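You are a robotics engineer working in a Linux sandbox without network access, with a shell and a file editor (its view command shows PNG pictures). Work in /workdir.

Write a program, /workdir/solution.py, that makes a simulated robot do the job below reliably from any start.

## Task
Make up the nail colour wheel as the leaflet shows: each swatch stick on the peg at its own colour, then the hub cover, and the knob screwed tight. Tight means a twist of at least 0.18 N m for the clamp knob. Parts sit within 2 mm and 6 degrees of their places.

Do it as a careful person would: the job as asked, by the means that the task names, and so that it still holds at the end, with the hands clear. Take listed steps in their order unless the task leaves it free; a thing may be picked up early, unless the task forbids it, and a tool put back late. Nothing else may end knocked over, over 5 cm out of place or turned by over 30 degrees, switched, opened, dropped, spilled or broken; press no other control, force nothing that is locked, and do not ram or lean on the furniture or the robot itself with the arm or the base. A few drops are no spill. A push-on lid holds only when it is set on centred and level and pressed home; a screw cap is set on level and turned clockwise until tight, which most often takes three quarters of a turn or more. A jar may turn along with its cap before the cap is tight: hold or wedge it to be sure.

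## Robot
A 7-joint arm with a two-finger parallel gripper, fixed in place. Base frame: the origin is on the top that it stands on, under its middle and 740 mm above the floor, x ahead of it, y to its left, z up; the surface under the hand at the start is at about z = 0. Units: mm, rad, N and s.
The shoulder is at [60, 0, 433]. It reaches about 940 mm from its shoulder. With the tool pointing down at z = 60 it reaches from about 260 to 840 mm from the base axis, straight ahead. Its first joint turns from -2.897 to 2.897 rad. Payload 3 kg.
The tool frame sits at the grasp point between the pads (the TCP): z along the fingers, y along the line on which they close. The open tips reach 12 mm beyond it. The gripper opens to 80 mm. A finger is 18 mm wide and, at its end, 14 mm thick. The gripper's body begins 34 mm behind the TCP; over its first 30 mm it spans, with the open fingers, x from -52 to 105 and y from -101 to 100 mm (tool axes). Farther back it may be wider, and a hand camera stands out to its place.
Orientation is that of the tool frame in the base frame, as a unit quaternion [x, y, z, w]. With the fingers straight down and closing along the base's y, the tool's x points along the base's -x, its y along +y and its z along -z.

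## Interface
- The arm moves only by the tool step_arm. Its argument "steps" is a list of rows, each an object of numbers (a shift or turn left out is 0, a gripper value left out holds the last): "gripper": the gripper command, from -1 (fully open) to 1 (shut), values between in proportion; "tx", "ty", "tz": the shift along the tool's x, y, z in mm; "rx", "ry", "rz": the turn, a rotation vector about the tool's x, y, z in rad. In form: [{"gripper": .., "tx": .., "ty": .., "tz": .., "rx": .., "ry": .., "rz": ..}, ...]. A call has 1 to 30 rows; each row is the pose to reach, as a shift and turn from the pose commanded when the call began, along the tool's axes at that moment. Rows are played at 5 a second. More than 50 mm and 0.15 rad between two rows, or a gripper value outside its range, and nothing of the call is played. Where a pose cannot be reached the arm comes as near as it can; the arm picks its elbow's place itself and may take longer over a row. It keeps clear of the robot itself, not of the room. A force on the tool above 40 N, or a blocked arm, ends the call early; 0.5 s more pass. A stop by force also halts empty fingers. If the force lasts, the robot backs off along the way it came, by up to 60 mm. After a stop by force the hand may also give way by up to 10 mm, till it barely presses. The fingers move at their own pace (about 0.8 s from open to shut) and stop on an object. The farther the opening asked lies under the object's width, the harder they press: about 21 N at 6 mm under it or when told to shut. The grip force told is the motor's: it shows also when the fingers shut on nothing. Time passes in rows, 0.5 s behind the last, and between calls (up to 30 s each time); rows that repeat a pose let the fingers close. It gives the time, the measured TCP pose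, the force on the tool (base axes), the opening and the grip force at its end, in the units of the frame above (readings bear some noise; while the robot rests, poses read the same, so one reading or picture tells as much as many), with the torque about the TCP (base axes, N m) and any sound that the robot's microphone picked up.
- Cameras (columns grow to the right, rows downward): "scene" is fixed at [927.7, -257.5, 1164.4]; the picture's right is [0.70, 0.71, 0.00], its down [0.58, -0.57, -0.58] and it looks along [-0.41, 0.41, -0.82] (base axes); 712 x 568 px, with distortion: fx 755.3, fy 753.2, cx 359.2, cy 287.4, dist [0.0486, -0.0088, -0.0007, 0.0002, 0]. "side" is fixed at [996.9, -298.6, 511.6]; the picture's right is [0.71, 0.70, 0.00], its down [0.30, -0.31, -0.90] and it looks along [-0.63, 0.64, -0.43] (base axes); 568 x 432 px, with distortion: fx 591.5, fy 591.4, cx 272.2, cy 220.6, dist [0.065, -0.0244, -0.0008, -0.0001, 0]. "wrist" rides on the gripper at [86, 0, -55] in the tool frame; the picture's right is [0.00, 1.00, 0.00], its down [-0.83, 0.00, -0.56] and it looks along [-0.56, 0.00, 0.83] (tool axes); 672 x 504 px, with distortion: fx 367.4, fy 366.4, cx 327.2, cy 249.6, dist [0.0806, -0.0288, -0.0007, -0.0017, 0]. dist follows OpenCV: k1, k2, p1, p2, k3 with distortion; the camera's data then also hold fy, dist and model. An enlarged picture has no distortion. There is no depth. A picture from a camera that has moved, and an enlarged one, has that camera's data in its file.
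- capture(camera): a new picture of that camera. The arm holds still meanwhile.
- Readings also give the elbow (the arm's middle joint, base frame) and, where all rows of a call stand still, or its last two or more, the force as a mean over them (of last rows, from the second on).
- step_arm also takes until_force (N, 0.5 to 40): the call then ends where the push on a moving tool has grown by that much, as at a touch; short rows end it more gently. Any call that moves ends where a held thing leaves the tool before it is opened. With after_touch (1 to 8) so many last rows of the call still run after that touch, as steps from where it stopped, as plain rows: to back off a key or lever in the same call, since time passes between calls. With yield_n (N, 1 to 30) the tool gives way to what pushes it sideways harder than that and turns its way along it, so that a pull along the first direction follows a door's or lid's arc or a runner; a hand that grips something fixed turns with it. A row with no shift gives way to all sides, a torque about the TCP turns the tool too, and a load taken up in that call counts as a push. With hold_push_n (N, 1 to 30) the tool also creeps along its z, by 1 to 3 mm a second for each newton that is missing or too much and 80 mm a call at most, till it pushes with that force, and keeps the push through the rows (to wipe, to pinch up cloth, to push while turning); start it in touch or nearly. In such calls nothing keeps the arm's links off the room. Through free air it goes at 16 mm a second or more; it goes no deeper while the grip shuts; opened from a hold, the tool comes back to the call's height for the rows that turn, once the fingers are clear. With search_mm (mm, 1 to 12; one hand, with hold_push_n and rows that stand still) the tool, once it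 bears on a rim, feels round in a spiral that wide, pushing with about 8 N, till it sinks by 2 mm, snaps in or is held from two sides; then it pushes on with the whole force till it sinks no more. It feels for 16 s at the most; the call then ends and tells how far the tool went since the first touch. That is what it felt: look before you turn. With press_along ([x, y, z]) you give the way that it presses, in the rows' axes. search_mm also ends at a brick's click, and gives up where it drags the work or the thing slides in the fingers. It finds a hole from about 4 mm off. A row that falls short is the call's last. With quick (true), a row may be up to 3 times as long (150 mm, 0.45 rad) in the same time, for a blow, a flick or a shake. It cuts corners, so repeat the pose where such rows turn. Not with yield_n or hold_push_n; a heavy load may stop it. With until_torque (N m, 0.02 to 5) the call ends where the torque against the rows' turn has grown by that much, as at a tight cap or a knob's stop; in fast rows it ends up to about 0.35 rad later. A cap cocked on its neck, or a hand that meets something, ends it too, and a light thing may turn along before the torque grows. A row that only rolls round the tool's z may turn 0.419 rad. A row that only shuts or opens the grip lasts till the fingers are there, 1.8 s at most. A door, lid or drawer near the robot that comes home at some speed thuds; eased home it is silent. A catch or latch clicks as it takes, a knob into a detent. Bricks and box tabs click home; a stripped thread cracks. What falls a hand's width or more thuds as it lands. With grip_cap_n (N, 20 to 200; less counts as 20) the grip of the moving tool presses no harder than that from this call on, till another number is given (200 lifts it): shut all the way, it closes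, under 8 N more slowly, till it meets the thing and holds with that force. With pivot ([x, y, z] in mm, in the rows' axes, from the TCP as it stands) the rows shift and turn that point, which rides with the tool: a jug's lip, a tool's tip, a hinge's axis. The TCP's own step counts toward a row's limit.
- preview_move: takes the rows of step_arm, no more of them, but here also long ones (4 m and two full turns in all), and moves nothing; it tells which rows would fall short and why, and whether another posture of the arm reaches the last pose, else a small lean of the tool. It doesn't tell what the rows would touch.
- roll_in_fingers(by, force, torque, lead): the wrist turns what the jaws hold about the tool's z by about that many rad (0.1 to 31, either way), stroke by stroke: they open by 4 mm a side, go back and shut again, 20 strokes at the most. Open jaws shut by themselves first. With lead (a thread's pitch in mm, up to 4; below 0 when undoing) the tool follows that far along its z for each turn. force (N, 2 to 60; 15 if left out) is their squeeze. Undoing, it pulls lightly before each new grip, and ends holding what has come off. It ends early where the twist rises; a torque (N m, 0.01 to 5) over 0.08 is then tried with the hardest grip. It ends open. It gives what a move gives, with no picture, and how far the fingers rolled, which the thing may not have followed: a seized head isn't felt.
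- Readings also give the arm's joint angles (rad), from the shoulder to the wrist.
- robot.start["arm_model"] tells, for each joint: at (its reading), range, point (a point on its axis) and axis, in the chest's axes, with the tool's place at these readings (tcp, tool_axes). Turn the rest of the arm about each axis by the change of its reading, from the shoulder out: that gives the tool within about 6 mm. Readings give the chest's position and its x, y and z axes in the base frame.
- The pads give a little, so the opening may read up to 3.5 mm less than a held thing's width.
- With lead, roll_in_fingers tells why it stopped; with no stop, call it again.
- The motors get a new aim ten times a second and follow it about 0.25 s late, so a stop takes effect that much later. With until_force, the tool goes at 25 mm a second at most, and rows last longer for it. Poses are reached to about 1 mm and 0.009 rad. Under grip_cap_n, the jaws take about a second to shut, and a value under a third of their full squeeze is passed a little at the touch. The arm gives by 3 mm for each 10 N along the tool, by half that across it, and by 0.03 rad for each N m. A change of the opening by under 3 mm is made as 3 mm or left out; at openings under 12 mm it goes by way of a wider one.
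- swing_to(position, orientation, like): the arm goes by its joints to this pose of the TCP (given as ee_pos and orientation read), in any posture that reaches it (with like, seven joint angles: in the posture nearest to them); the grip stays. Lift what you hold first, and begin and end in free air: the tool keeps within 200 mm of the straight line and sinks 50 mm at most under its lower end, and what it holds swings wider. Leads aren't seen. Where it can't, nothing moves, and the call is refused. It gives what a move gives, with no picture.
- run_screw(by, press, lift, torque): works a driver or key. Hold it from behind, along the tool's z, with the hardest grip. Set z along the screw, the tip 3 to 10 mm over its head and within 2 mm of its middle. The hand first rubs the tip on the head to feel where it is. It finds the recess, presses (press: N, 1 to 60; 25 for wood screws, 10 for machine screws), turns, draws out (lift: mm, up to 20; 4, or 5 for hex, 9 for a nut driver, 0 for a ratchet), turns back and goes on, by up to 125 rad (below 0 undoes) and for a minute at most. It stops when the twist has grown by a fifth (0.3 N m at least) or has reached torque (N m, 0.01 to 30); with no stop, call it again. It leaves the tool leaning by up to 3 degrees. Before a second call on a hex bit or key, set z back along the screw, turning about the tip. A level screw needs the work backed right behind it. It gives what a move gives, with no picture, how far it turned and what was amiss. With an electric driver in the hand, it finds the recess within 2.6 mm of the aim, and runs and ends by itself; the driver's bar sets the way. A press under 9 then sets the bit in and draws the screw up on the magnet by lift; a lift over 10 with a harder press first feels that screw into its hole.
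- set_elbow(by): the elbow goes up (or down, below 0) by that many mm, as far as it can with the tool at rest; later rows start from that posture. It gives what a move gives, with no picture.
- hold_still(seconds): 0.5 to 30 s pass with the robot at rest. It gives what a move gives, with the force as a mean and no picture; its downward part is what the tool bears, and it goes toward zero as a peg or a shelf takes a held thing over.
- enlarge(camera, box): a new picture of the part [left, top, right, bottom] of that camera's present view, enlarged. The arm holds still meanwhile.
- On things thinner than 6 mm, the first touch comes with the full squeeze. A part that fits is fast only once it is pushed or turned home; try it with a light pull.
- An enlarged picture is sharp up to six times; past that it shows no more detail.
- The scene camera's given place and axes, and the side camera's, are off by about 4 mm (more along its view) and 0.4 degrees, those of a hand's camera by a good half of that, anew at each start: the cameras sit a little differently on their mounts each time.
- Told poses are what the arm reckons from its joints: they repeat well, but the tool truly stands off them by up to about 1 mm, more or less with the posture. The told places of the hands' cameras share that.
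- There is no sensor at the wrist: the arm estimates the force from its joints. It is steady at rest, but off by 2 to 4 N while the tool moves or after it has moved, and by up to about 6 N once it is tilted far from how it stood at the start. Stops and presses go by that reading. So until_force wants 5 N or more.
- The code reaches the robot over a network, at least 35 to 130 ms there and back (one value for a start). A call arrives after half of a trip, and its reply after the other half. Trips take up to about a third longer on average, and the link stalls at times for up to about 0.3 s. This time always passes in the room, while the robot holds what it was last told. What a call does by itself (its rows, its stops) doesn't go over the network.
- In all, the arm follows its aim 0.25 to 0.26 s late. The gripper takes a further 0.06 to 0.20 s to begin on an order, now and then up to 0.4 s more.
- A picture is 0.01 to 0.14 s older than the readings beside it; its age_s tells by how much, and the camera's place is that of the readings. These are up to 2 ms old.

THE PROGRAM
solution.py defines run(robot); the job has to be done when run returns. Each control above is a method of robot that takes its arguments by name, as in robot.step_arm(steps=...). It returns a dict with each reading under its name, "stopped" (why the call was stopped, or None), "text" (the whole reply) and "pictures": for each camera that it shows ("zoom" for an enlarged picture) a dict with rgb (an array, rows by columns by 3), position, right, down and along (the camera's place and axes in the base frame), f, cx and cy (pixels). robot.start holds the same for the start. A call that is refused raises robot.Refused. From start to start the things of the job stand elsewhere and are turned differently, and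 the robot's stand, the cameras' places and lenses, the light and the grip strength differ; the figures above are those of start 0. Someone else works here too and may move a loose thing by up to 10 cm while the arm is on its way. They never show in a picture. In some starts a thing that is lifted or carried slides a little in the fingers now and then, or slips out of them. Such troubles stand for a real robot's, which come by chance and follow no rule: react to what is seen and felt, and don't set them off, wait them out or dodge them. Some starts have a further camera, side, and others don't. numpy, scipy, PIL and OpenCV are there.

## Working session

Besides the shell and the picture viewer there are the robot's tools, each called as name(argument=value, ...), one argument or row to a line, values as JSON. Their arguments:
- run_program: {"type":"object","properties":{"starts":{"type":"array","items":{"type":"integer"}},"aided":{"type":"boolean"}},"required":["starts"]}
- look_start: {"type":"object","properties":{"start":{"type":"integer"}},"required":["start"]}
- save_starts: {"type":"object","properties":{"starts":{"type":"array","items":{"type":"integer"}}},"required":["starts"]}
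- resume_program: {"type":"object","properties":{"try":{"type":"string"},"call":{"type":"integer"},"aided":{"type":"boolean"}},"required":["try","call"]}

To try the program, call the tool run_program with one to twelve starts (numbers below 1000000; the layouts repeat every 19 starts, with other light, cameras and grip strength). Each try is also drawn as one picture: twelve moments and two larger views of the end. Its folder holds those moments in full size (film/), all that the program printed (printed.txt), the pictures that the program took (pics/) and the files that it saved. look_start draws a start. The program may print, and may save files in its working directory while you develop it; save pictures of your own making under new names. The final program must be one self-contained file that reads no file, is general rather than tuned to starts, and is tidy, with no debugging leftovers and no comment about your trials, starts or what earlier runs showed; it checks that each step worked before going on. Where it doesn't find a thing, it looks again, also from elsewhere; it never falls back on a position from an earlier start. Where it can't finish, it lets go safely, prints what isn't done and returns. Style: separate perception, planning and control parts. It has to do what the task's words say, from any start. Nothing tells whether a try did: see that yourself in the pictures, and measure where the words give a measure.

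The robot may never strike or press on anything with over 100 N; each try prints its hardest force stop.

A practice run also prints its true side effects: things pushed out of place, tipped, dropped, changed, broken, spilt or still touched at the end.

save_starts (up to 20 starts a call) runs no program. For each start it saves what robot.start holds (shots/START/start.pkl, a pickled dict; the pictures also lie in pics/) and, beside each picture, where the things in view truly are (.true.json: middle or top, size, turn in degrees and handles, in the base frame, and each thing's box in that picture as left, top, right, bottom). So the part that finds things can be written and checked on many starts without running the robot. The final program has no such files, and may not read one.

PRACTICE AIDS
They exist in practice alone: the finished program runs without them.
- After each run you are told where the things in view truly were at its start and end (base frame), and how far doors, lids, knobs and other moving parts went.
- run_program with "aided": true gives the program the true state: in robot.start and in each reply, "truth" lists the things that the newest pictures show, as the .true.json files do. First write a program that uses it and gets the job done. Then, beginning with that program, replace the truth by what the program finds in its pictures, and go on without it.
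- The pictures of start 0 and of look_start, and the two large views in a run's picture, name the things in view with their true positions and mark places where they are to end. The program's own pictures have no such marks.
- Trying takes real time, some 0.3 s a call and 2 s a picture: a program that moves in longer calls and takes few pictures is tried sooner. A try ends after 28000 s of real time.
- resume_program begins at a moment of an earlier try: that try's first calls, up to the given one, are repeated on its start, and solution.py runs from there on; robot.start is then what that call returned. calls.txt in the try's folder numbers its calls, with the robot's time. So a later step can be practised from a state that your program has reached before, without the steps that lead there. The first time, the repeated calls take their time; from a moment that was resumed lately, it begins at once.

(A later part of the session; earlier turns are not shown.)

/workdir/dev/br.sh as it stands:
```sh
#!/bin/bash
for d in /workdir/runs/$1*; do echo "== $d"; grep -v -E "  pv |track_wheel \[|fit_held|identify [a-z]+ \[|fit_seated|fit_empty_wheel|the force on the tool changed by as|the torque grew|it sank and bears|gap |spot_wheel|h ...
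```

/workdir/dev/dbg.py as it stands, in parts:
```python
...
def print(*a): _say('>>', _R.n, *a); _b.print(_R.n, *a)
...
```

run_program(
  starts=[1,2,0,11,14,17],
  aided=true,
)

```text
start 1: the program crashed; ended at 257 s after 160 calls; force stops 1, the hardest at 40 N; side effects: none; picture: runs/021_start1/film.png
truly, at the start (base frame, mm): colour wheel base middle [326.0, -100.0, 30.0], turned -67.0 degrees; swatch stick middle [418.0, 106.0, 34.0], turned 67.0 degrees; swatch stick middle [180.0, -254.0, 34.0], turned -141.0 degrees; swatch stick middle [523.0, 62.0, 34.0], turned 67.0 degrees; swatch stick middle [383.0, 121.0, 34.0], turned 67.0 degrees; swatch stick middle [228.0, -313.0, 34.0], turned -141.0 degrees; swatch stick middle [132.0, -195.0, 34.0], turned -141.0 degrees; swatch stick middle [488.0, 77.0, 34.0], turned 67.0 degrees; swatch stick middle [108.0, -166.0, 34.0], turned -141.0 degrees; swatch stick middle [558.0, 48.0, 34.0], turned 67.0 degrees; swatch stick middle [204.0, -283.0, 34.0], turned -141.0 degrees; swatch stick middle [453.0, 92.0, 34.0], turned 67.0 degrees; swatch stick middle [156.0, -225.0, 34.0], turned -141.0 degrees; hub cover middle [515.0, 191.0, 31.0], turned 67.0 degrees; clamp knob middle [67.0, -297.0, 31.0], turned 39.0 degrees; colour wheel parts board middle [491.0, 133.0, 16.0], turned -113.0 degrees
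truly, at the end (base frame, mm): colour wheel base middle [326.0, -100.0, 30.0], turned -67.0 degrees; swatch stick middle [390.0, -72.0, 24.0], turned 23.0 degrees; swatch stick middle [396.0, -108.0, 24.0], turned -6.0 degrees; swatch stick middle [382.0, -142.0, 24.0], turned -37.0 degrees; swatch stick middle [354.0, -164.0, 24.0], turned -67.0 degrees; swatch stick middle [317.0, -170.0, 24.0], turned -97.0 degrees; swatch stick middle [132.0, -195.0, 34.0], turned -141.0 degrees; swatch stick middle [488.0, 77.0, 34.0], turned 67.0 degrees; swatch stick middle [108.0, -166.0, 34.0], turned -141.0 degrees; swatch stick middle [558.0, 48.0, 34.0], turned 67.0 degrees; swatch stick middle [204.0, -283.0, 34.0], turned -141.0 degrees; swatch stick middle [453.0, 92.0, 34.0], turned 67.0 degrees; swatch stick middle [156.0, -225.0, 34.0], turned -141.0 degrees; hub cover middle [515.0, 191.0, 31.0], turned 67.0 degrees; clamp knob middle [67.0, -297.0, 31.0], turned 39.0 degrees; colour wheel leaflet middle [456.0, -328.0, 133.0], turned -128.0 degrees
Traceback (most recent call last):
  File "solution.py", line 1381, in run
    job.assemble(name)
    ~~~~~~~~~~~~^^^^^^
  File "solution.py", line 1255, in assemble
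    self.take(name)
    ~~~~~~~~~^^^^^^
  File "solution.py", line 1185, in take
    self.travel(hand_pose((*self.open_space, CARRY_HEIGHT), hand_yaw(grasps(name, self.parts[name])[0])))
                                                                     ~~~~~~~~~~~~~~~~~~~~~~~~~~~~~~^^^
IndexError: list index out of range

start 2: the program ran to its end; ended at 577 s after 454 calls; force stops 0; side effects: none; picture: runs/021_start2/film.png
truly, at the start (base frame, mm): colour wheel base middle [440.0, 300.0, 30.0], turned 87.0 degrees; swatch stick middle [193.0, 221.0, 34.0], turned -172.0 degrees; swatch stick middle [633.0, 308.0, 34.0], turned 0.0 degrees; swatch stick middle [178.0, 334.0, 34.0], turned -172.0 degrees; swatch stick middle [198.0, 183.0, 34.0], turned -172.0 degrees; swatch stick middle [633.0, 384.0, 34.0], turned 0.0 degrees; swatch stick middle [633.0, 232.0, 34.0], turned 0.0 degrees; swatch stick middle [183.0, 296.0, 34.0], turned -172.0 degrees; swatch stick middle [633.0, 194.0, 34.0], turned 0.0 degrees; swatch stick middle [173.0, 371.0, 34.0], turned -172.0 degrees; swatch stick middle [633.0, 346.0, 34.0], turned 0.0 degrees; swatch stick middle [188.0, 258.0, 34.0], turned -172.0 degrees; swatch stick middle [633.0, 270.0, 34.0], turned 0.0 degrees; hub cover middle [72.0, 262.0, 31.0], turned -172.0 degrees; clamp knob middle [748.0, 269.0, 31.0], turned 180.0 degrees; colour wheel parts board middle [133.0, 270.0, 16.0], turned 8.0 degrees
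truly, at the end (base frame, mm): colour wheel base middle [440.0, 300.0, 30.0], turned 87.0 degrees; swatch stick middle [371.0, 305.0, 24.0], turned 177.0 degrees; swatch stick middle [382.0, 339.0, 24.0], turned 146.0 degrees; swatch stick middle [408.0, 363.0, 24.0], turned 117.0 degrees; swatch stick middle [444.0, 370.0, 24.0], turned 87.0 degrees; swatch stick middle [479.0, 358.0, 24.0], turned 57.0 degrees; swatch stick middle [502.0, 332.0, 24.0], turned 27.0 degrees; swatch stick middle [510.0, 297.0, 24.0], turned -3.0 degrees; swatch stick middle [499.0, 263.0, 24.0], turned -33.0 degrees; swatch stick middle [472.0, 238.0, 24.0], turned -63.0 degrees; swatch stick middle [436.0, 231.0, 24.0], turned -93.0 degrees; swatch stick middle [402.0, 243.0, 24.0], turned -123.0 degrees; swatch stick middle [377.0, 269.0, 24.0], turned -153.0 degrees; hub cover middle [72.0, 262.0, 31.0], turned -172.0 degrees; clamp knob middle [748.0, 269.0, 31.0], turned 180.0 degrees; colour wheel parts board middle [686.0, 289.0, 16.0], turned 0.0 degrees
376 cover: it is out of reach
389 cover: it is out of reach
402 cover: it is out of reach
415 cover: it is out of reach
428 cover: it is out of reach
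441 cover: it is out of reach
454 cover: it is out of reach
454 FAILED cover could not be put on

start 0: the program ran to its end; ended at 714 s after 531 calls; force stops 0; side effects: none; picture: runs/021_start0/film.png
truly, at the start (base frame, mm): colour wheel base middle [462.0, 318.0, 30.0], turned 85.0 degrees; swatch stick middle [200.0, 221.0, 34.0], turned -173.0 degrees; swatch stick middle [638.0, 305.0, 34.0], turned 3.0 degrees; swatch stick middle [185.0, 334.0, 34.0], turned -173.0 degrees; swatch stick middle [204.0, 184.0, 34.0], turned -173.0 degrees; swatch stick middle [634.0, 381.0, 34.0], turned 3.0 degrees; swatch stick middle [642.0, 229.0, 34.0], turned 3.0 degrees; swatch stick middle [190.0, 297.0, 34.0], turned -173.0 degrees; swatch stick middle [644.0, 191.0, 34.0], turned 3.0 degrees; swatch stick middle [180.0, 372.0, 34.0], turned -173.0 degrees; swatch stick middle [636.0, 343.0, 34.0], turned 3.0 degrees; swatch stick middle [195.0, 259.0, 34.0], turned -173.0 degrees; swatch stick middle [640.0, 267.0, 34.0], turned 3.0 degrees; hub cover middle [78.0, 263.0, 31.0], turned -173.0 degrees; clamp knob middle [755.0, 272.0, 31.0], turned -177.0 degrees; colour wheel parts board middle [140.0, 271.0, 16.0], turned 7.0 degrees
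truly, at the end (base frame, mm): colour wheel base middle [459.0, 317.0, 30.0], turned 85.0 degrees; swatch stick middle [390.0, 324.0, 24.0], turned 175.0 degrees; swatch stick middle [402.0, 357.0, 24.0], turned 145.0 degrees; swatch stick middle [430.0, 381.0, 24.0], turned 115.0 degrees; swatch stick middle [466.0, 387.0, 24.0], turned 85.0 degrees; swatch stick middle [499.0, 375.0, 24.0], turned 55.0 degrees; swatch stick middle [523.0, 347.0, 24.0], turned 25.0 degrees; swatch stick middle [528.0, 311.0, 24.0], turned -5.0 degrees; swatch stick middle [516.0, 277.0, 24.0], turned -36.0 degrees; swatch stick middle [489.0, 254.0, 24.0], turned -65.0 degrees; swatch stick middle [453.0, 247.0, 24.0], turned -96.0 degrees; swatch stick middle [419.0, 261.0, 24.0], turned -126.0 degrees; swatch stick middle [396.0, 289.0, 24.0], turned -155.0 degrees; hub cover middle [78.0, 263.0, 31.0], turned -173.0 degrees; clamp knob middle [755.0, 272.0, 31.0], turned -177.0 degrees; colour wheel parts board middle [140.0, 271.0, 16.0], turned 7.0 degrees
378 cover: the fingers met something beside it
405 cover: it is out of reach
428 cover: the fingers met something beside it
442 cover: it was not where it had been
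483 cover: the fingers met something beside it
506 cover: the fingers met something beside it
531 cover: it is out of reach
531 FAILED cover could not be put on

start 11: the program crashed; ended at 504 s after 342 calls; force stops 0; side effects: none; picture: runs/021_start11/film.png
truly, at the start (base frame, mm): colour wheel base middle [440.0, 276.0, 30.0], turned 169.0 degrees; swatch stick middle [223.0, 209.0, 34.0], turned -170.0 degrees; swatch stick middle [643.0, 280.0, 34.0], turned 2.0 degrees; swatch stick middle [202.0, 321.0, 34.0], turned -170.0 degrees; swatch stick middle [230.0, 171.0, 34.0], turned -170.0 degrees; swatch stick middle [641.0, 356.0, 34.0], turned 2.0 degrees; swatch stick middle [645.0, 204.0, 34.0], turned 2.0 degrees; swatch stick middle [209.0, 284.0, 34.0], turned -170.0 degrees; swatch stick middle [646.0, 166.0, 34.0], turned 2.0 degrees; swatch stick middle [195.0, 358.0, 34.0], turned -170.0 degrees; swatch stick middle [642.0, 318.0, 34.0], turned 2.0 degrees; swatch stick middle [216.0, 246.0, 34.0], turned -170.0 degrees; swatch stick middle [644.0, 242.0, 34.0], turned 2.0 degrees; hub cover middle [99.0, 244.0, 31.0], turned -170.0 degrees; clamp knob middle [759.0, 245.0, 31.0], turned -178.0 degrees; colour wheel leaflet middle [445.0, 541.0, 133.0], turned 9.0 degrees
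truly, at the end (base frame, mm): colour wheel base middle [440.0, 276.0, 30.0], turned 169.0 degrees; swatch stick middle [426.0, 208.0, 24.0], turned -101.0 degrees; swatch stick middle [394.0, 223.0, 24.0], turned -131.0 degrees; swatch stick middle [374.0, 254.0, 24.0], turned -161.0 degrees; swatch stick middle [371.0, 290.0, 24.0], turned 169.0 degrees; swatch stick middle [387.0, 322.0, 24.0], turned 139.0 degrees; swatch stick middle [417.0, 343.0, 24.0], turned 109.0 degrees; swatch stick middle [453.0, 345.0, 24.0], turned 79.0 degrees; swatch stick middle [486.0, 329.0, 24.0], turned 49.0 degrees; swatch stick middle [506.0, 299.0, 24.0], turned 19.0 degrees; swatch stick middle [509.0, 263.0, 24.0], turned -11.0 degrees; swatch stick middle [493.0, 231.0, 24.0], turned -41.0 degrees; swatch stick middle [463.0, 210.0, 24.0], turned -71.0 degrees; hub cover middle [99.0, 244.0, 31.0], turned -170.0 degrees; clamp knob middle [759.0, 245.0, 31.0], turned -178.0 degrees; colour wheel parts board middle [697.0, 263.0, 16.0], turned 2.0 degrees
Traceback (most recent call last):
  File "solution.py", line 1381, in run
    job.assemble(name)
    ~~~~~~~~~~~~^^^^^^
  File "solution.py", line 1255, in assemble
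    self.take(name)
    ~~~~~~~~~^^^^^^
  File "solution.py", line 1185, in take
    self.travel(hand_pose((*self.open_space, CARRY_HEIGHT), hand_yaw(grasps(name, self.parts[name])[0])))
                                                                     ~~~~~~~~~~~~~~~~~~~~~~~~~~~~~~^^^
IndexError: list index out of range

start 14: the program crashed; ended at 517 s after 346 calls; force stops 0; side effects: none; picture: runs/021_start14/film.png
truly, at the start (base frame, mm): colour wheel base middle [434.0, 265.0, 30.0], turned 75.0 degrees; swatch stick middle [229.0, 187.0, 34.0], turned 178.0 degrees; swatch stick middle [675.0, 217.0, 34.0], turned 2.0 degrees; swatch stick middle [233.0, 301.0, 34.0], turned 178.0 degrees; swatch stick middle [227.0, 149.0, 34.0], turned 178.0 degrees; swatch stick middle [673.0, 293.0, 34.0], turned 2.0 degrees; swatch stick middle [677.0, 141.0, 34.0], turned 2.0 degrees; swatch stick middle [231.0, 263.0, 34.0], turned 178.0 degrees; swatch stick middle [678.0, 103.0, 34.0], turned 2.0 degrees; swatch stick middle [234.0, 339.0, 34.0], turned 178.0 degrees; swatch stick middle [674.0, 255.0, 34.0], turned 2.0 degrees; swatch stick middle [230.0, 225.0, 34.0], turned 178.0 degrees; swatch stick middle [676.0, 179.0, 34.0], turned 2.0 degrees; hub cover middle [116.0, 248.0, 31.0], turned 178.0 degrees; clamp knob middle [791.0, 181.0, 31.0], turned -178.0 degrees; colour wheel leaflet middle [530.0, 509.0, 133.0], turned -2.0 degrees
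truly, at the end (base frame, mm): colour wheel base middle [434.0, 264.0, 30.0], turned 75.0 degrees; swatch stick middle [367.0, 283.0, 24.0], turned 165.0 degrees; swatch stick middle [385.0, 314.0, 24.0], turned 135.0 degrees; swatch stick middle [416.0, 332.0, 24.0], turned 105.0 degrees; swatch stick middle [453.0, 332.0, 24.0], turned 75.0 degrees; swatch stick middle [484.0, 314.0, 24.0], turned 45.0 degrees; swatch stick middle [502.0, 282.0, 24.0], turned 15.0 degrees; swatch stick middle [501.0, 246.0, 24.0], turned -15.0 degrees; swatch stick middle [484.0, 215.0, 24.0], turned -45.0 degrees; swatch stick middle [453.0, 197.0, 24.0], turned -75.0 degrees; swatch stick middle [416.0, 197.0, 24.0], turned -105.0 degrees; swatch stick middle [385.0, 215.0, 24.0], turned -135.0 degrees; swatch stick middle [367.0, 246.0, 24.0], turned -165.0 degrees; hub cover middle [116.0, 248.0, 31.0], turned 178.0 degrees; clamp knob middle [791.0, 181.0, 31.0], turned -178.0 degrees; colour wheel leaflet middle [530.0, 509.0, 133.0], turned -2.0 degrees
Traceback (most recent call last):
  File "solution.py", line 1381, in run
    job.assemble(name)
    ~~~~~~~~~~~~^^^^^^
  File "solution.py", line 1255, in assemble
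    self.take(name)
    ~~~~~~~~~^^^^^^
  File "solution.py", line 1185, in take
    self.travel(hand_pose((*self.open_space, CARRY_HEIGHT), hand_yaw(grasps(name, self.parts[name])[0])))
                                                                     ~~~~~~~~~~~~~~~~~~~~~~~~~~~~~~^^^
IndexError: list index out of range

start 17: the program ran to its end; ended at 758 s after 496 calls; force stops 0; side effects: none; picture: runs/021_start17/film.png
truly, at the start (base frame, mm): colour wheel base middle [447.0, 313.0, 30.0], turned -66.0 degrees; swatch stick middle [203.0, 188.0, 34.0], turned 173.0 degrees; swatch stick middle [648.0, 294.0, 34.0], turned 9.0 degrees; swatch stick middle [218.0, 301.0, 34.0], turned 173.0 degrees; swatch stick middle [198.0, 151.0, 34.0], turned 173.0 degrees; swatch stick middle [636.0, 369.0, 34.0], turned 9.0 degrees; swatch stick middle [660.0, 219.0, 34.0], turned 9.0 degrees; swatch stick middle [213.0, 264.0, 34.0], turned 173.0 degrees; swatch stick middle [666.0, 181.0, 34.0], turned 9.0 degrees; swatch stick middle [223.0, 339.0, 34.0], turned 173.0 degrees; swatch stick middle [642.0, 331.0, 34.0], turned 9.0 degrees; swatch stick middle [208.0, 226.0, 34.0], turned 173.0 degrees; swatch stick middle [654.0, 256.0, 34.0], turned 9.0 degrees; hub cover middle [96.0, 260.0, 31.0], turned 173.0 degrees; clamp knob middle [768.0, 273.0, 31.0], turned -171.0 degrees; colour wheel leaflet middle [472.0, 559.0, 133.0], turned -6.0 degrees
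truly, at the end (base frame, mm): colour wheel base middle [446.0, 311.0, 30.0], turned -67.0 degrees; swatch stick middle [510.0, 339.0, 24.0], turned 24.0 degrees; swatch stick middle [515.0, 303.0, 24.0], turned -7.0 degrees; swatch stick middle [502.0, 270.0, 24.0], turned -36.0 degrees; swatch stick middle [473.0, 247.0, 24.0], turned -67.0 degrees; swatch stick middle [437.0, 242.0, 24.0], turned -97.0 degrees; swatch stick middle [404.0, 255.0, 24.0], turned -127.0 degrees; swatch stick middle [381.0, 284.0, 24.0], turned -157.0 degrees; swatch stick middle [376.0, 320.0, 24.0], turned 173.0 degrees; swatch stick middle [390.0, 353.0, 24.0], turned 143.0 degrees; swatch stick middle [418.0, 375.0, 24.0], turned 113.0 degrees; swatch stick middle [454.0, 381.0, 24.0], turned 83.0 degrees; swatch stick middle [487.0, 368.0, 24.0], turned 54.0 degrees; hub cover middle [446.0, 311.0, 35.0], turned -51.0 degrees; clamp knob middle [446.0, 311.0, 56.0], turned 174.0 degrees; colour wheel leaflet middle [472.0, 559.0, 133.0], turned -6.0 degrees
496 done
```

```bash
cd /workdir; sed -i 's/|gap |/|gap |spot_wheel|held -?[0-9]|INSPECT|/' dev/br.sh; dev/br.sh 021; grep -h -E "spot_wheel" runs/021*/log.txt | awk '$1<4' | tr '\n' ' '; for d in runs/021*; do grep -E "held -?[0-9]|knob_gap" $d/log.txt | tail -9 | cut -c1-50 | tr -s ' ' | tr '\n' ';'; echo; done
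```

```text
== /workdir/runs/021_start0
>> 378 cover: the fingers met something beside it
  393 identify_askew cover [ 77.1 262.3  39.6] [ 0.3 -0.2 -0. ] q=0.71 bor:0.75 bos:0.70 dis:0.70
>> 405 cover: it is out of reach
  419 identify_askew cover [ 77.3 262.2  39.3] [ 0.3 -0.2  0. ] q=0.73 bor:0.75 bos:0.67 dis:0.75
>> 428 cover: the fingers met something beside it
  442 identify_askew cover None
>> 442 cover: it was not where it had been
  474 identify_askew cover [ 78.3 264.8  41.6] [ 0.6 -0.2 -0. ] q=0.82 bor:1.00 bos:0.80 dis:0.72
>> 483 cover: the fingers met something beside it
  497 identify_askew cover [ 78.4 264.6  41.5] [ 0.6  0.1 -0. ] q=0.84 bor:1.00 bos:0.77 dis:0.78
>> 506 cover: the fingers met something beside it
  520 identify_askew cover [ 77.4 262.1  39.5] [ 0.4 -0.2  0. ] q=0.73 bor:0.72 bos:0.70 dis:0.74
>> 531 cover: it is out of reach
>> 531 FAILED cover could not be put on
== /workdir/runs/021_start1
   [107 186s step_arm] [373.1, -135.8, 31.4] F=[0.8, 0.7, 0.8] T=[-0.01, 0.26, 0.08] w=11.2 row 1: the force on the tool passed its limit at 40 N (the readings are from after the stop); the commanded pose is now the meas
== /workdir/runs/021_start11
== /workdir/runs/021_start14
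== /workdir/runs/021_start17
>> 496 done
== /workdir/runs/021_start2
>> 376 cover: it is out of reach
>> 389 cover: it is out of reach
>> 402 cover: it is out of reach
>> 415 cover: it is out of reach
>> 428 cover: it is out of reach
>> 441 cover: it is out of reach
>> 454 cover: it is out of reach
>> 454 FAILED cover could not be put on
  1 spot_wheel [0.84]   1 spot_wheel [0.67]   1 spot_wheel [0.69]   3 spot_wheel [0.86]   1 spot_wheel [0.78]   1 spot_wheel []   1 spot_wheel [0.65]   3 spot_wheel [0.89]   1 spot_wheel [0.86]   1 spot_wheel [0.82]   1 spot_wheel [0.59]   3 spot_wheel [0.9]   1 spot_wheel [0.76]   1 spot_wheel []   1 spot_wheel [0.61]   3 spot_wheel [0.86]   1 spot_wheel [0.77]   1 spot_wheel [0.82, 0.59]   1 spot_wheel [0.63]   3 spot_wheel [0.87]   1 spot_wheel [0.81]   1 spot_wheel [0.78]   1 spot_wheel []   3 spot_wheel [0.89] 



 460 knob_gap 1.09;>> 464 held -0.04 spring 0.07 False; 466 knob_gap 0.22;>> 470 held 0.08 spring 0.07 False; 472 knob_gap -0.58;>> 477 held -0.24 spring -0.23 True; 479 knob_gap -0.64;>> 484 held -0.28 spring -0.23 True; 486 knob_gap -0.65;
```

```bash
cd /workdir; grep -E "grasp cover|identify cover|>>|step_arm" runs/021_start0/log.txt | tail -22 | cut -c1-150; echo; sed -n '/ 102 /,/ 112 /p' runs/021_start1/log.txt | cut -c1-200; sed -n '98,110p' runs/021_start1/calls.txt | tr '\n' ';'; echo; grep -E "grasp cover" -A3 runs/021_start17/log.txt | grep -v pv | cut -c1-150; grep "grasp " runs/021_start1/log.txt; cat dev/t_geo.py | head -40
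```

```text
  grasp cover [16.  1. 93.] 3.18
   [378 577s step_arm] [80.7, 267.0, 47.3] F=[-0.6, 0.6, 4.2] T=[-0.06, -0.08, 0.05] w=41.5 row 5: the force on the tool changed by as much as was ask
>> 378 cover: the fingers met something beside it
  grasp cover [16.  1. 93.] 3.18
>> 405 cover: it is out of reach
  grasp cover [16.  1. 92.] 3.18
  grasp cover [16.  1. 92.] 3.18
   [428 608s step_arm] [80.0, 264.5, 47.5] F=[-0.8, 2.6, 2.0] T=[-0.34, 0.08, 0.15] w=41.6 row 4: the force on the tool changed by as much as was aske
>> 428 cover: the fingers met something beside it
  grasp cover [16.  1. 92.] 3.18
>> 442 cover: it was not where it had been
  grasp cover [16.  0. 92.] 3.18
  grasp cover [16.  1. 93.] 3.18
   [483 682s step_arm] [81.2, 266.2, 47.3] F=[-0.6, 1.4, 4.0] T=[-0.13, -0.15, -0.08] w=41.6 row 6: the force on the tool changed by as much as was as
>> 483 cover: the fingers met something beside it
  grasp cover [16.  1. 93.] 3.18
  grasp cover [16.  1. 93.] 3.18
   [506 699s step_arm] [81.2, 266.8, 47.3] F=[-0.9, 2.6, 2.0] T=[-0.28, -0.15, 0.05] w=41.5 row 5: the force on the tool changed by as much as was ask
>> 506 cover: the fingers met something beside it
  grasp cover [16.  1. 93.] 3.18
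>> 531 cover: it is out of reach
>> 531 FAILED cover could not be put on

  102 fit_held [ 0.8  0.5 -0.3] [-0.   2.2 -0.1] q=0.98 end:1.00 hol:0.93 nai:1.00 roo:1.00 sid:1.00
  102 track_wheel [0.1 0.  0. ] [ 0.  0. -0.]
  104 fit_held [-0.7 -0.3  0.2] [-0.2  0.4 -0. ] q=1.00 end:1.00 hol:1.00 nai:1.00 roo:1.00 sid:1.00
  104 track_wheel [-0.2  0.2 -0.1] [0. 0. 0.]
   [107 186s step_arm] [373.1, -135.8, 31.4] F=[0.8, 0.7, 0.8] T=[-0.01, 0.26, 0.08] w=11.2 row 1: the force on the tool passed its limit at 40 N (the readings are from after the stop); the commanded 
  110 track_wheel [ 0.1 -0.2 -0.1] [0. 0. 0.]
  110 fit_seated yellow q=1.00 nai:1.00 roo:1.00 sid:1.00
  117 identify green [368.7  84.8  35.3] [-0.1 -0.   0.8] [0.  0.  0.1]
  127 fit_held [0.1 0.9 0.6] [ 0.2 -0.  -0.2] q=1.00 end:1.00 hol:1.00 nai:1.00 roo:1.00 sid:1.00
  127 track_wheel [0.1 0.1 0.3] [ 0.  0. -0.]
  129 fit_held [-0.4 -0.3  0.3] [0.2 0.4 0. ] q=1.00 end:1.00 hol:1.00 nai:1.00 roo:1.00 sid:1.00
  129 track_wheel [-0.1 -0.  -0.2] [0. 0. 0.]
  135 track_wheel [ 0.1 -0.   0. ] [0. 0. 0.]
  135 fit_seated green q=0.94 nai:0.83 roo:1.00 sid:1.00
  142 identify teal [ 259.2 -288.2   35.7] [-0.2 -1.1  1.1] [ 0.  0. -0.]
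  152 fit_held [ 0.5  0.9 -0.1] [-0.4 -0.  -0.4] q=0.93 end:1.00 hol:0.71 nai:1.00 roo:1.00 sid:1.00
  152 track_wheel [-0.  -0.1 -0.1] [ 0.  0. -0.]
  154 fit_held [ 0.1 -0.  -0.1] [ 0.1 -0.3  0.1] q=1.00 end:1.00 hol:1.00 nai:1.00 roo:1.00 sid:1.00
  154 track_wheel [-0.   0.1  0.2] [ 0.  0. -0.]
  160 track_wheel [-0.   0.1 -0.2] [0. 0. 0.]
  160 fit_seated teal q=1.00 nai:1.00 roo:1.00 sid:1.00
98 171.9 s step_arm;99 174.2 s step_arm;100 175.1 s set_elbow;101 179.1 s step_arm;102 179.2 s capture;103 181.4 s step_arm;104 181.5 s capture;105 183.0 s step_arm;106 184.8 s step_arm;107 185.8 s step_arm;108 187.0 s step_arm;109 188.3 s step_arm;110 188.4 s capture;
  grasp cover [ 13. -11.  97.] 3.14
  367 identify cover [ 96.8 261.6  41.5] [1.4 2.  1.4] [ 0.  0. -0.]
--
  grasp cover [  5. -12.  98.] 3.12
   [375 552s step_arm] [96.3, 263.9, 43.8] F=[0.5, 0.3, 2.5] T=[-0.14, 0.23, -0.08] w=41.5 row 6: the force on the tool changed by as much as was aske
  383 fit_held [ 0.8  0.3 -0.2] [-1.  1.  0.] q=0.68 bor:1.00 bos:0.55 dis:0.51
  383 track_wheel [ 0.2 -0.2 -0. ] [0. 0. 0.]
from util import *; import sol; from sol import *
g,h,j=pickle.load(open('wheelfit.pkl','rb')); mount=frame(h[:3],h[3:])
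V=[View(load('005',i),mount) for i in (34,35,39,40,44,45,48,49,54,55,60,61,65,66)]
d=unit(np.radians(1.3)); n=np.cross([0,0,1],d)
S=[level(np.array([630.3,304.5,36.5])-38.5*d+38*k*n,np.radians(1.3)) for k in (-2,-1,0,1,2)]
def setp(x):
    sol.BAR_END,sol.BAR_HALF_WIDTH,sol.BAR_THICKNESS,sol.HOLE_RADIUS,sol.NAIL_ROOT=x[:5]
    sol.NAIL_MIDDLE=np.array([x[5],0,x[6]]); sol.NAIL_AXES=np.array(x[7:10])
x0=np.r_[-6,5,5,2.6,51.2,61,-1.5,21.8,8.9,3.5]; x=np.r_[x0,np.zeros(4*5+6*7)]
def poses(x): return [s@level(x[10+4*i:13+4*i],x[13+4*i]) for i,s in enumerate(S)]
def cams(x):
    for i,v in enumerate(V): c=x[30+6*(i//2):36+6*(i//2)]; v.pose=v.told@mount@frame(c[:3],c[3:])
def fixed_outline(eye,x):
    setp(x); return stick_edges(eye)
for reach in (2,1.5,1,0.7):
    setp(x); cams(x); M=[]
    for v in V:
        for i,P in enumerate(poses(x)):
            eye=apply(inverse(P),v.eye); E=stick_edges(eye); vis=v.shows(apply(P,E.point))
            if vis.sum()>5: M.append((v,i,eye,vis,len(E.point),match_edges(v,stick_edges,P,reach)))
    def res(x,split=False):
        setp(x); cams(x); Ps=poses(x); r=[];F=[]
        for v,i,eye,vis,n,m in M:
            E=stick_edges(eye)
            if len(E.point)==n: m.edges=E[vis]
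            r.append(m.errors(v,Ps[i])[m.found]/0.15); F.append(m.edges.feature[m.found])
        if split: return np.concatenate(r)*0.15,np.concatenate(F)
        c=x[30:].reshape(-1,6)
        return np.concatenate(r+[(x[:10]-x0)/2,(c[:,:3]/0.1).ravel(),(c[:,3:]/0.0004).ravel()])
    x=least_squares(res,x,loss='cauchy',x_scale='jac',max_nfev=8).x
    r,F=res(x,True); print(reach,x[:10].round(2),{str(f):(round(np.median(r[F==f]),2),round(np.median(abs(r[F==f])),2)) for f in set(F)})
Ps=poses(x); print([P[:3,3].round(2) for P in Ps],[round(apart(Ps[i][:3,3],Ps[i+1][:3,3]),2) for i in range(4)])
ims=[]
for v in V[0:8:2]+[V[1],V[5]]:
    im=None
    for P in Ps: im=draw(v,stick_edges,P,im)
    ims.append(im)
sheet(ims,3,'a.png')
```

```bash
cd /workdir; python3 - <<'EOF'
import cv2,numpy as np
a=cv2.imread('runs/021_start0/film/11_'+[f for f in __import__('os').listdir('runs/021_start0/film') if f.startswith('11_')][0][3:])
print(a.shape)
import glob
fs=sorted(glob.glob('runs/021_start0/film/*'))[-3:]+sorted(glob.glob('runs/020_start2/film/*'))[-2:-1]
ims=[cv2.imread(f) for f in fs]; print(fs)
cv2.imwrite('k.png',np.vstack([np.hstack(ims[:2]),np.hstack(ims[2:])]))
EOF
```

```text
(400, 640, 3)
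['runs/021_start0/film/09_514s.png', 'runs/021_start0/film/10_676s.png', 'runs/021_start0/film/11_714s.png', 'runs/020_start2/film/10_655s.png']
```

View /workdir/k.png

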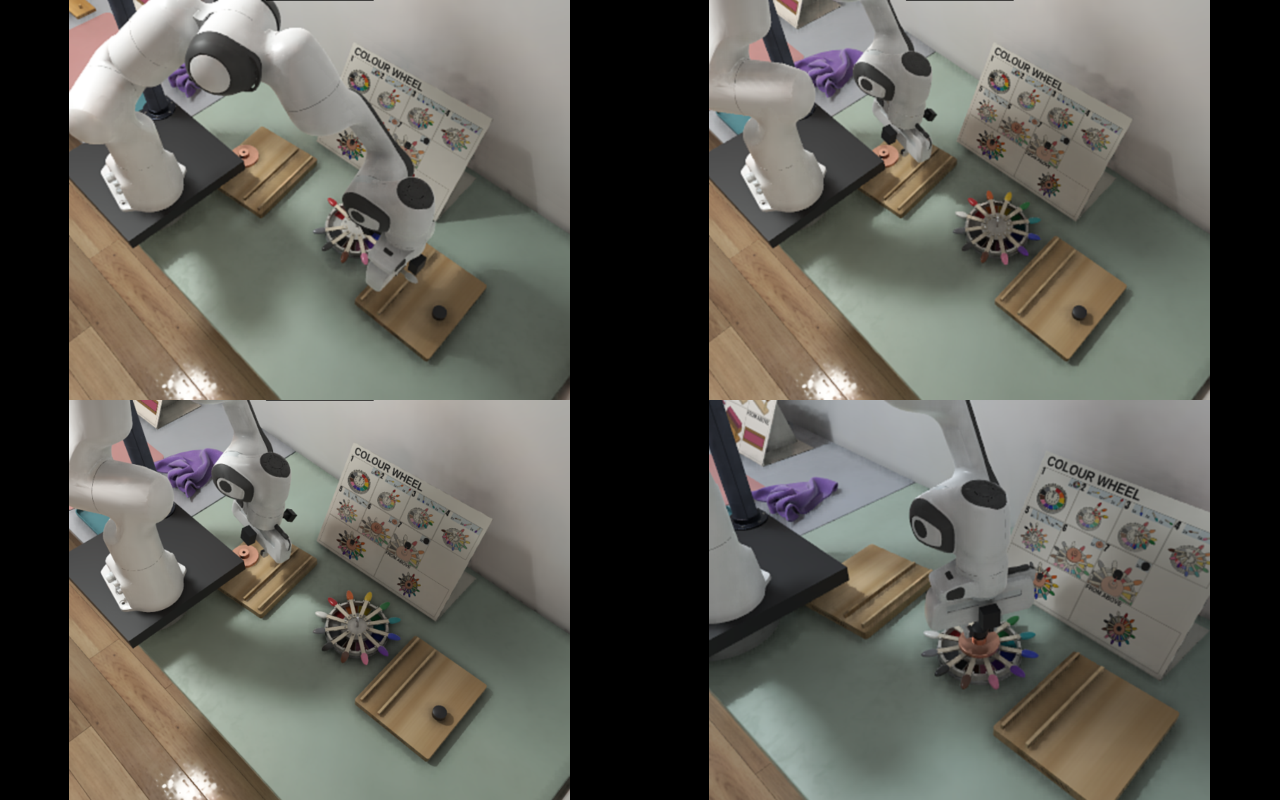

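```bash
cd /workdir && ls && wc -l src/*.py && cat src/p0_head.py && cat src/p2_plan.py
```

```text
__pycache__
dev
k.png
pics
runs
shots
solution.py
src
src_v1
start0
  175 src/p0_head.py
  627 src/p1_see.py
  140 src/p2_plan.py
  112 src/p3_control.py
  250 src/p4_job.py
 1304 total
"""Makes up the nail colour wheel: twelve swatch sticks, the hub cover, the clamp knob.

The file has four parts: the product's and the hand's dimensions, perception, planning and
control. Lengths are in mm, angles in rad. A thing's pose is a 4 x 4 matrix in the base frame.
"""
from copy import copy
from dataclasses import dataclass, field, replace
from itertools import product

import cv2
import numpy as np
from scipy.ndimage import gaussian_filter1d
from scipy.optimize import least_squares
from scipy.spatial.transform import Rotation

# ======================================================================================
# Dimensions
# ======================================================================================

# The colours in the leaflet's order, which runs clockwise round the wheel, with their
# brightness (red, green, blue) as a share of the white plastic's.
COLOURS = {
    "red": (0.82, 0.14, 0.18), "orange": (1.03, 0.50, 0.14), "yellow": (1.03, 0.92, 0.15),
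    "green": (0.22, 0.66, 0.32), "teal": (0.15, 0.72, 0.75), "blue": (0.15, 0.27, 0.88),
    "purple": (0.45, 0.22, 0.72), "pink": (0.98, 0.58, 0.75), "brown": (0.42, 0.24, 0.17),
    "black": (0.16, 0.17, 0.17), "grey": (0.54, 0.57, 0.62), "white": (1.0, 1.0, 1.0),
}
SECTOR = 2 * np.pi / len(COLOURS)

# Wheel: origin under its middle, x through the red sector.
WHEEL_RADIUS = 83.0
FLOOR_Z, SEAT_Z, TAB_TOP, PEG_TOP, POST_TOP = 9.0, 21.7, 27.5, 29.2, 60.5
HUB_RADIUS, RIM_INNER, RIM_OUTER, PEG_CIRCLE, POST_RADIUS = 41.0, 74.0, 80.0, 31.0, 4.0
DIVIDER_HALF_ANGLE = 0.0258
BEVEL = 0.3

# Stick: origin in the middle of the hole on the upper face, x towards the nail.
BAR_END, BAR_HALF_WIDTH, BAR_THICKNESS, HOLE_RADIUS = -5.75, 4.96, 4.0, 2.35
NAIL_ROOT, NAIL_TIP = 51.7, 83.0
NAIL_MIDDLE, NAIL_AXES = np.array([60.9, 0.0, -2.7]), np.array([22.6, 8.73, 5.6])

# Cover and knob: origin in the middle of the top.
COVER_HEIGHT, COVER_RADIUS, BOSS_HEIGHT, BOSS_RADIUS, BORE_RADIUS = 20.8, 40.1, 13.5, 14.0, 4.4
KNOB_HEIGHT, KNOB_RADIUS, KNOB_GRIP_HEIGHT, COLLAR_RADIUS = 19.7, 15.9, 13.2, 10.5
THREAD_PITCH, THREAD_TRAVEL, TIGHT_TORQUE = 1.25, 7.0, 0.18

# Parts boards.
BOARD_TOP, RAIL_TOP = 20.0, 31.0

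# Hand, in the tool frame.
FULL_OPENING, TIP, PAD, PALM, FINGER_HALF_WIDTH, FINGER_THICKNESS = 80.0, 12.0, 6.0, -34.0, 9.0, 14.0
CAMERA_PLACE, CAMERA_AXIS = np.array([86.0, 0.0, -55.0]), np.array([-0.56, 0.0, 0.83])
HAND_UNDERSIDE = np.array([*product((-32.0, 32.0), np.linspace(-101.0, 101.0, 9), [PALM]),
                           *product((70.0, 87.0, 105.0), (-20.0, 20.0), [PALM])])

# The plate that the arm is bolted to, in the base frame.
PLATE_LOW, PLATE_HIGH = np.array([-195.0, -130.0, 0.0]), np.array([150.0, 218.0, 100.0])


# ======================================================================================
# Geometry
# ======================================================================================

def frame(position=(0.0, 0.0, 0.0), turn=(0.0, 0.0, 0.0)):
    """The pose with this position and rotation vector."""
    pose = np.eye(4)
    pose[:3, :3] = cv2.Rodrigues(np.array(turn, float))[0]
    pose[:3, 3] = position
    return pose


def level(position, yaw=0.0):
    return frame(position, (0.0, 0.0, yaw))


def raised(pose, by):
    return frame((0, 0, by)) @ pose


def at_height(pose, z):
    return raised(pose, z - pose[2, 3])


def apply(pose, points):
    return np.asarray(points, float) @ pose[:3, :3].T + pose[:3, 3]


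def inverse(pose):
    return np.linalg.inv(pose)


def heading(pose):
    return float(np.arctan2(pose[1, 0], pose[0, 0]))


def tilt(pose):
    return float(np.arccos(np.clip(pose[2, 2], -1.0, 1.0)))


def wrap(angle):
    return (angle + np.pi) % (2 * np.pi) - np.pi


def unit(angle):
    angle = np.asarray(angle, float)
    return np.stack([np.cos(angle), np.sin(angle), np.zeros_like(angle)], -1)


def apart(a, b):
    """The distance of two points as seen from above."""
    return float(np.hypot(a[0] - b[0], a[1] - b[1]))


def difference(a, b):
    """The shift and the rotation vector that lead from one pose to another, in the first's axes."""
    change = inverse(a) @ b
    return np.r_[change[:3, 3], Rotation.from_matrix(change[:3, :3]).as_rotvec()]


def close(a, b, distance, angle):
    change = difference(a, b)
    return np.linalg.norm(change[:3]) <= distance and np.linalg.norm(change[3:]) <= angle


def corners(low, high):
    return np.array(list(product(*zip(low, high))), float)


def cylinder(radius, low, high):
    ring = radius * unit(np.linspace(0, 2 * np.pi, 24, endpoint=False))
    return np.vstack([ring + [0, 0, low], ring + [0, 0, high]])


def hand_pose(position, yaw, lean=0.0, roll=0.0):
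    """The tool pointing down with its camera looking along `yaw`; `lean` lowers the camera."""
    return level(position, yaw) @ frame(turn=(roll, 0, 0)) @ frame(turn=(0, np.pi - lean, 0))


def tipped(held, angle):
    """A pose in the tool frame, turned about the line between the pads' middles."""
    return frame((0, 0, PAD)) @ frame(turn=(0, angle, 0)) @ frame((0, 0, -PAD)) @ held


def fingers(opening):
    """The corners of the two fingers in the tool frame."""
    gap = opening / 2
    tip = corners((-FINGER_HALF_WIDTH, gap, -6.0), (FINGER_HALF_WIDTH, gap + FINGER_THICKNESS, TIP))
    root = corners((-11.0, gap, PALM), (11.0, gap + 30.0, PALM))
    return [np.vstack([tip, root]) * [1, side, 1] for side in (-1, 1)]


def solids(name, pose):
    """A part as convex solids, given by their corners."""
    if name == "cover":
        pieces = [cylinder(COVER_RADIUS, -COVER_HEIGHT, -BOSS_HEIGHT), cylinder(BOSS_RADIUS, -BOSS_HEIGHT, 0.0)]
    elif name == "knob":
        pieces = [cylinder(KNOB_RADIUS, -KNOB_HEIGHT, 0.0)]
    else:
        pieces = [corners((BAR_END, -BAR_HALF_WIDTH, -BAR_THICKNESS), (NAIL_ROOT, BAR_HALF_WIDTH, 0.0)),
                  corners((NAIL_ROOT, -NAIL_AXES[1], -BAR_THICKNESS), (NAIL_TIP, NAIL_AXES[1], 2.0))]
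    return [apply(pose, piece) for piece in pieces]


def post_solid(wheel):
    return apply(wheel, cylinder(POST_RADIUS, SEAT_Z, POST_TOP))


def seat(wheel, name):
    """The pose in which a part is to end."""
    if name in COLOURS:
        turn = -SECTOR * list(COLOURS).index(name)
        return wheel @ level(PEG_CIRCLE * unit(turn) + [0, 0, SEAT_Z + BAR_THICKNESS], turn)
    return wheel @ frame((0, 0, SEAT_Z + BAR_THICKNESS + COVER_HEIGHT + KNOB_HEIGHT * (name == "knob")))


# ======================================================================================
# Planning
# ======================================================================================

SHOULDER = np.array([60.0, 0.0, 433.0])
WRIST_MIDDLE = -0.785
SURVEY_HEIGHT, CARRY_HEIGHT = 285.0, 100.0
GRIP_ALONG, GRIP_ABOVE = 29.0, 4.0
STROKE, MOST_TORQUE = 5.0, 0.5


def azimuth(position):
    return float(np.arctan2(position[1] - SHOULDER[1], position[0] - SHOULDER[0]))


def hand_yaw(pose):
    """The heading in which the hand's camera looks."""
    return heading(pose @ frame(turn=(0, np.pi, 0)))


def twist(pose, near=-WRIST_MIDDLE):
    """The hand's yaw against the arm's plane: about what the last joint turns back from zero."""
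    return near + wrap(hand_yaw(pose) - azimuth(pose[:3, 3]) - near)


def interpolate(start, last_joint, goals, stride):
    """Rows along straight lines. A large turn goes the way that keeps the last joint in its range."""
    poses, twisted = [], twist(start, -last_joint)
    for goal in goals:
        turn = wrap(hand_yaw(goal) - hand_yaw(start))
        twisted += turn - wrap(azimuth(goal[:3, 3]) - azimuth(start[:3, 3]))
        if abs(turn) > 0.3:
            turn, twisted = turn + twist(goal) - twisted, twist(goal)
        shift = goal[:3, 3] - start[:3, 3]
        rest = difference(start, level((0, 0, 0), -turn) @ goal)[3:]
        count = int(max(np.linalg.norm(shift) / stride, (abs(turn) + np.linalg.norm(rest)) / 0.135)) + 1
        for share in np.arange(1, count + 1) / count:
            pose = level((0, 0, 0), share * turn) @ start @ frame(turn=share * rest)
            pose[:3, 3] = start[:3, 3] + share * shift
            poses.append(pose)
        start = goal
    return poses


def looking_at(target, yaw, distance, lean=0.0):
    """The tool pose from which the camera has the target in the middle of its picture."""
    turned = hand_pose((0, 0, 0), yaw, lean)
    return frame(target - apply(turned, CAMERA_PLACE + distance * CAMERA_AXIS)) @ turned


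def within_reach(pose, least=330.0, most=720.0):
    """The pose, shifted along its radius so that the wrist has room."""
    wrist = apply(pose, (0, 0, -210.0))
    radius = apart(wrist, SHOULDER)
    return frame((np.clip(radius, least, most) - radius) * unit(azimuth(wrist))) @ pose


def lookouts(position):
    """High poses from which the hand's camera sees the table all round."""
    yaws = np.clip(azimuth(position) + 0.7 * np.array([0, 1, 2, 1, 0, -1, -2, -3]), -1.6, 2.0)
    return [hand_pose(SHOULDER * [1, 1, 0] + 420.0 * unit(yaw) + [0, 0, 380.0], yaw, -0.3) for yaw in yaws]


def sweep(position, count):
    """Evenly spread yaws, in an order that the last joint can follow at this position."""
    return azimuth(position) - WRIST_MIDDLE + (np.arange(count) - (count - 1) / 2) * 2 * np.pi / count


def backed(pose, by):
    """The tool pose drawn back along the fingers."""
    return pose @ frame((0, 0, -by))


def grip_width(name):
    return 2 * {"cover": BOSS_RADIUS, "knob": KNOB_RADIUS}.get(name, BAR_HALF_WIDTH)


def plain_grasp(name, part):
    """The tool pose that holds a part square: a stick by its bar, the camera towards the hole."""
    return part @ hand_pose({"cover": (0, 0, -0.3), "knob": (0, 0, -2.5)}.get(name, (GRIP_ALONG, 0, GRIP_ABOVE)), 0.0)


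def has_room(pose, floor):
    """Whether the gripper's body and its camera stay above a height and clear of the arm's plate."""
    points = apply(pose, HAND_UNDERSIDE)
    return points[:, 2].min() > floor and not np.any(np.all((points > PLATE_LOW - 6) & (points < PLATE_HIGH + 6), 1))


def grasps(name, part):
    """Tool poses that take a part, the plainest first. A roll or a skew of the hand rights itself
    as the fingers close; a lean stays."""
    if name in COLOURS:
        turns = [(0.0, 0.0), (0.17, 1.5), (-0.17, 1.5), (0.35, 4.0), (-0.35, 4.0)]
    else:
        turns = [(azimuth(part[:3, 3]) - heading(part) + step * np.pi / 6, 0.1 * abs(step))
                 for step in range(-5, 7)]
    slants = np.radians([0, 5, -5, 10, -10, 15, -15, 20, -20, 25, -25])
    options = []
    for (turn, cost), lean, roll in product(turns, slants, slants):
        pose = plain_grasp(name, part) @ frame((0, 0, PAD), (0, 0, -turn)) @ frame(turn=(roll, 0, 0)) \
            @ frame(turn=(0, -lean, 0)) @ frame((0, 0, -PAD))
        wrist_shift = -pose[:3, 2] @ unit(azimuth(part[:3, 3])) * np.sign(550.0 - apart(part[:3, 3], SHOULDER))
        if wrist_shift >= 0.5 * np.hypot(lean, roll) - 1e-3 and has_room(backed(pose, -2.0), RAIL_TOP + 9.0):
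            options.append((cost + 25 * abs(lean) + 12 * abs(roll), pose))
    return [pose for _, pose in sorted(options, key=lambda option: option[0])]


def lean_of(held):
    """By how much the hand must lower its camera to hold a part level."""
    return float(np.arctan2(-held[0, 2], -held[2, 2]))


def held_pose(name, part, hand):
    """How a part lies in the tool frame once the flat pads have closed on it and set it square."""
    x, _, z = apply(inverse(hand) @ plain_grasp(name, part), (0, 0, PAD))
    return frame((x, 0, z - PAD)) @ tipped(inverse(plain_grasp(name, np.eye(4))), lean_of(inverse(hand) @ part))


def placing(name, wheel, held, yaw):
    """The tool pose that puts a held part into its seat. A round part goes on with the hand at `yaw`."""
    place = seat(wheel, name)
    if name not in COLOURS:
        place = level(place[:3, 3] + [0, 0, THREAD_TRAVEL * (name == "knob")], yaw - hand_yaw(inverse(held)))
    return place @ inverse(held)


def lifting(grasp):
    """The way out from a grasp. Next to the robot's stand it leads outwards before it leads up."""
    clear = backed(grasp, 20.0)
    if grasp[2, 2] > -0.997 and apart(grasp[:3, 3], SHOULDER) < 400.0:
        return [clear, frame(45.0 * unit(np.arctan2(grasp[1, 3], grasp[0, 3]))) @ clear]
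    return [clear, backed(grasp, 55.0)]


def winding_grasp(wheel, gap):
    """The tool pose round the knob on its post, with the wrist wound back for a stroke."""
    place = seat(wheel, "knob")[:3, 3] + [0, 0, gap]
    return plain_grasp("knob", level(place, azimuth(place) - WRIST_MIDDLE + STROKE / 2))
```

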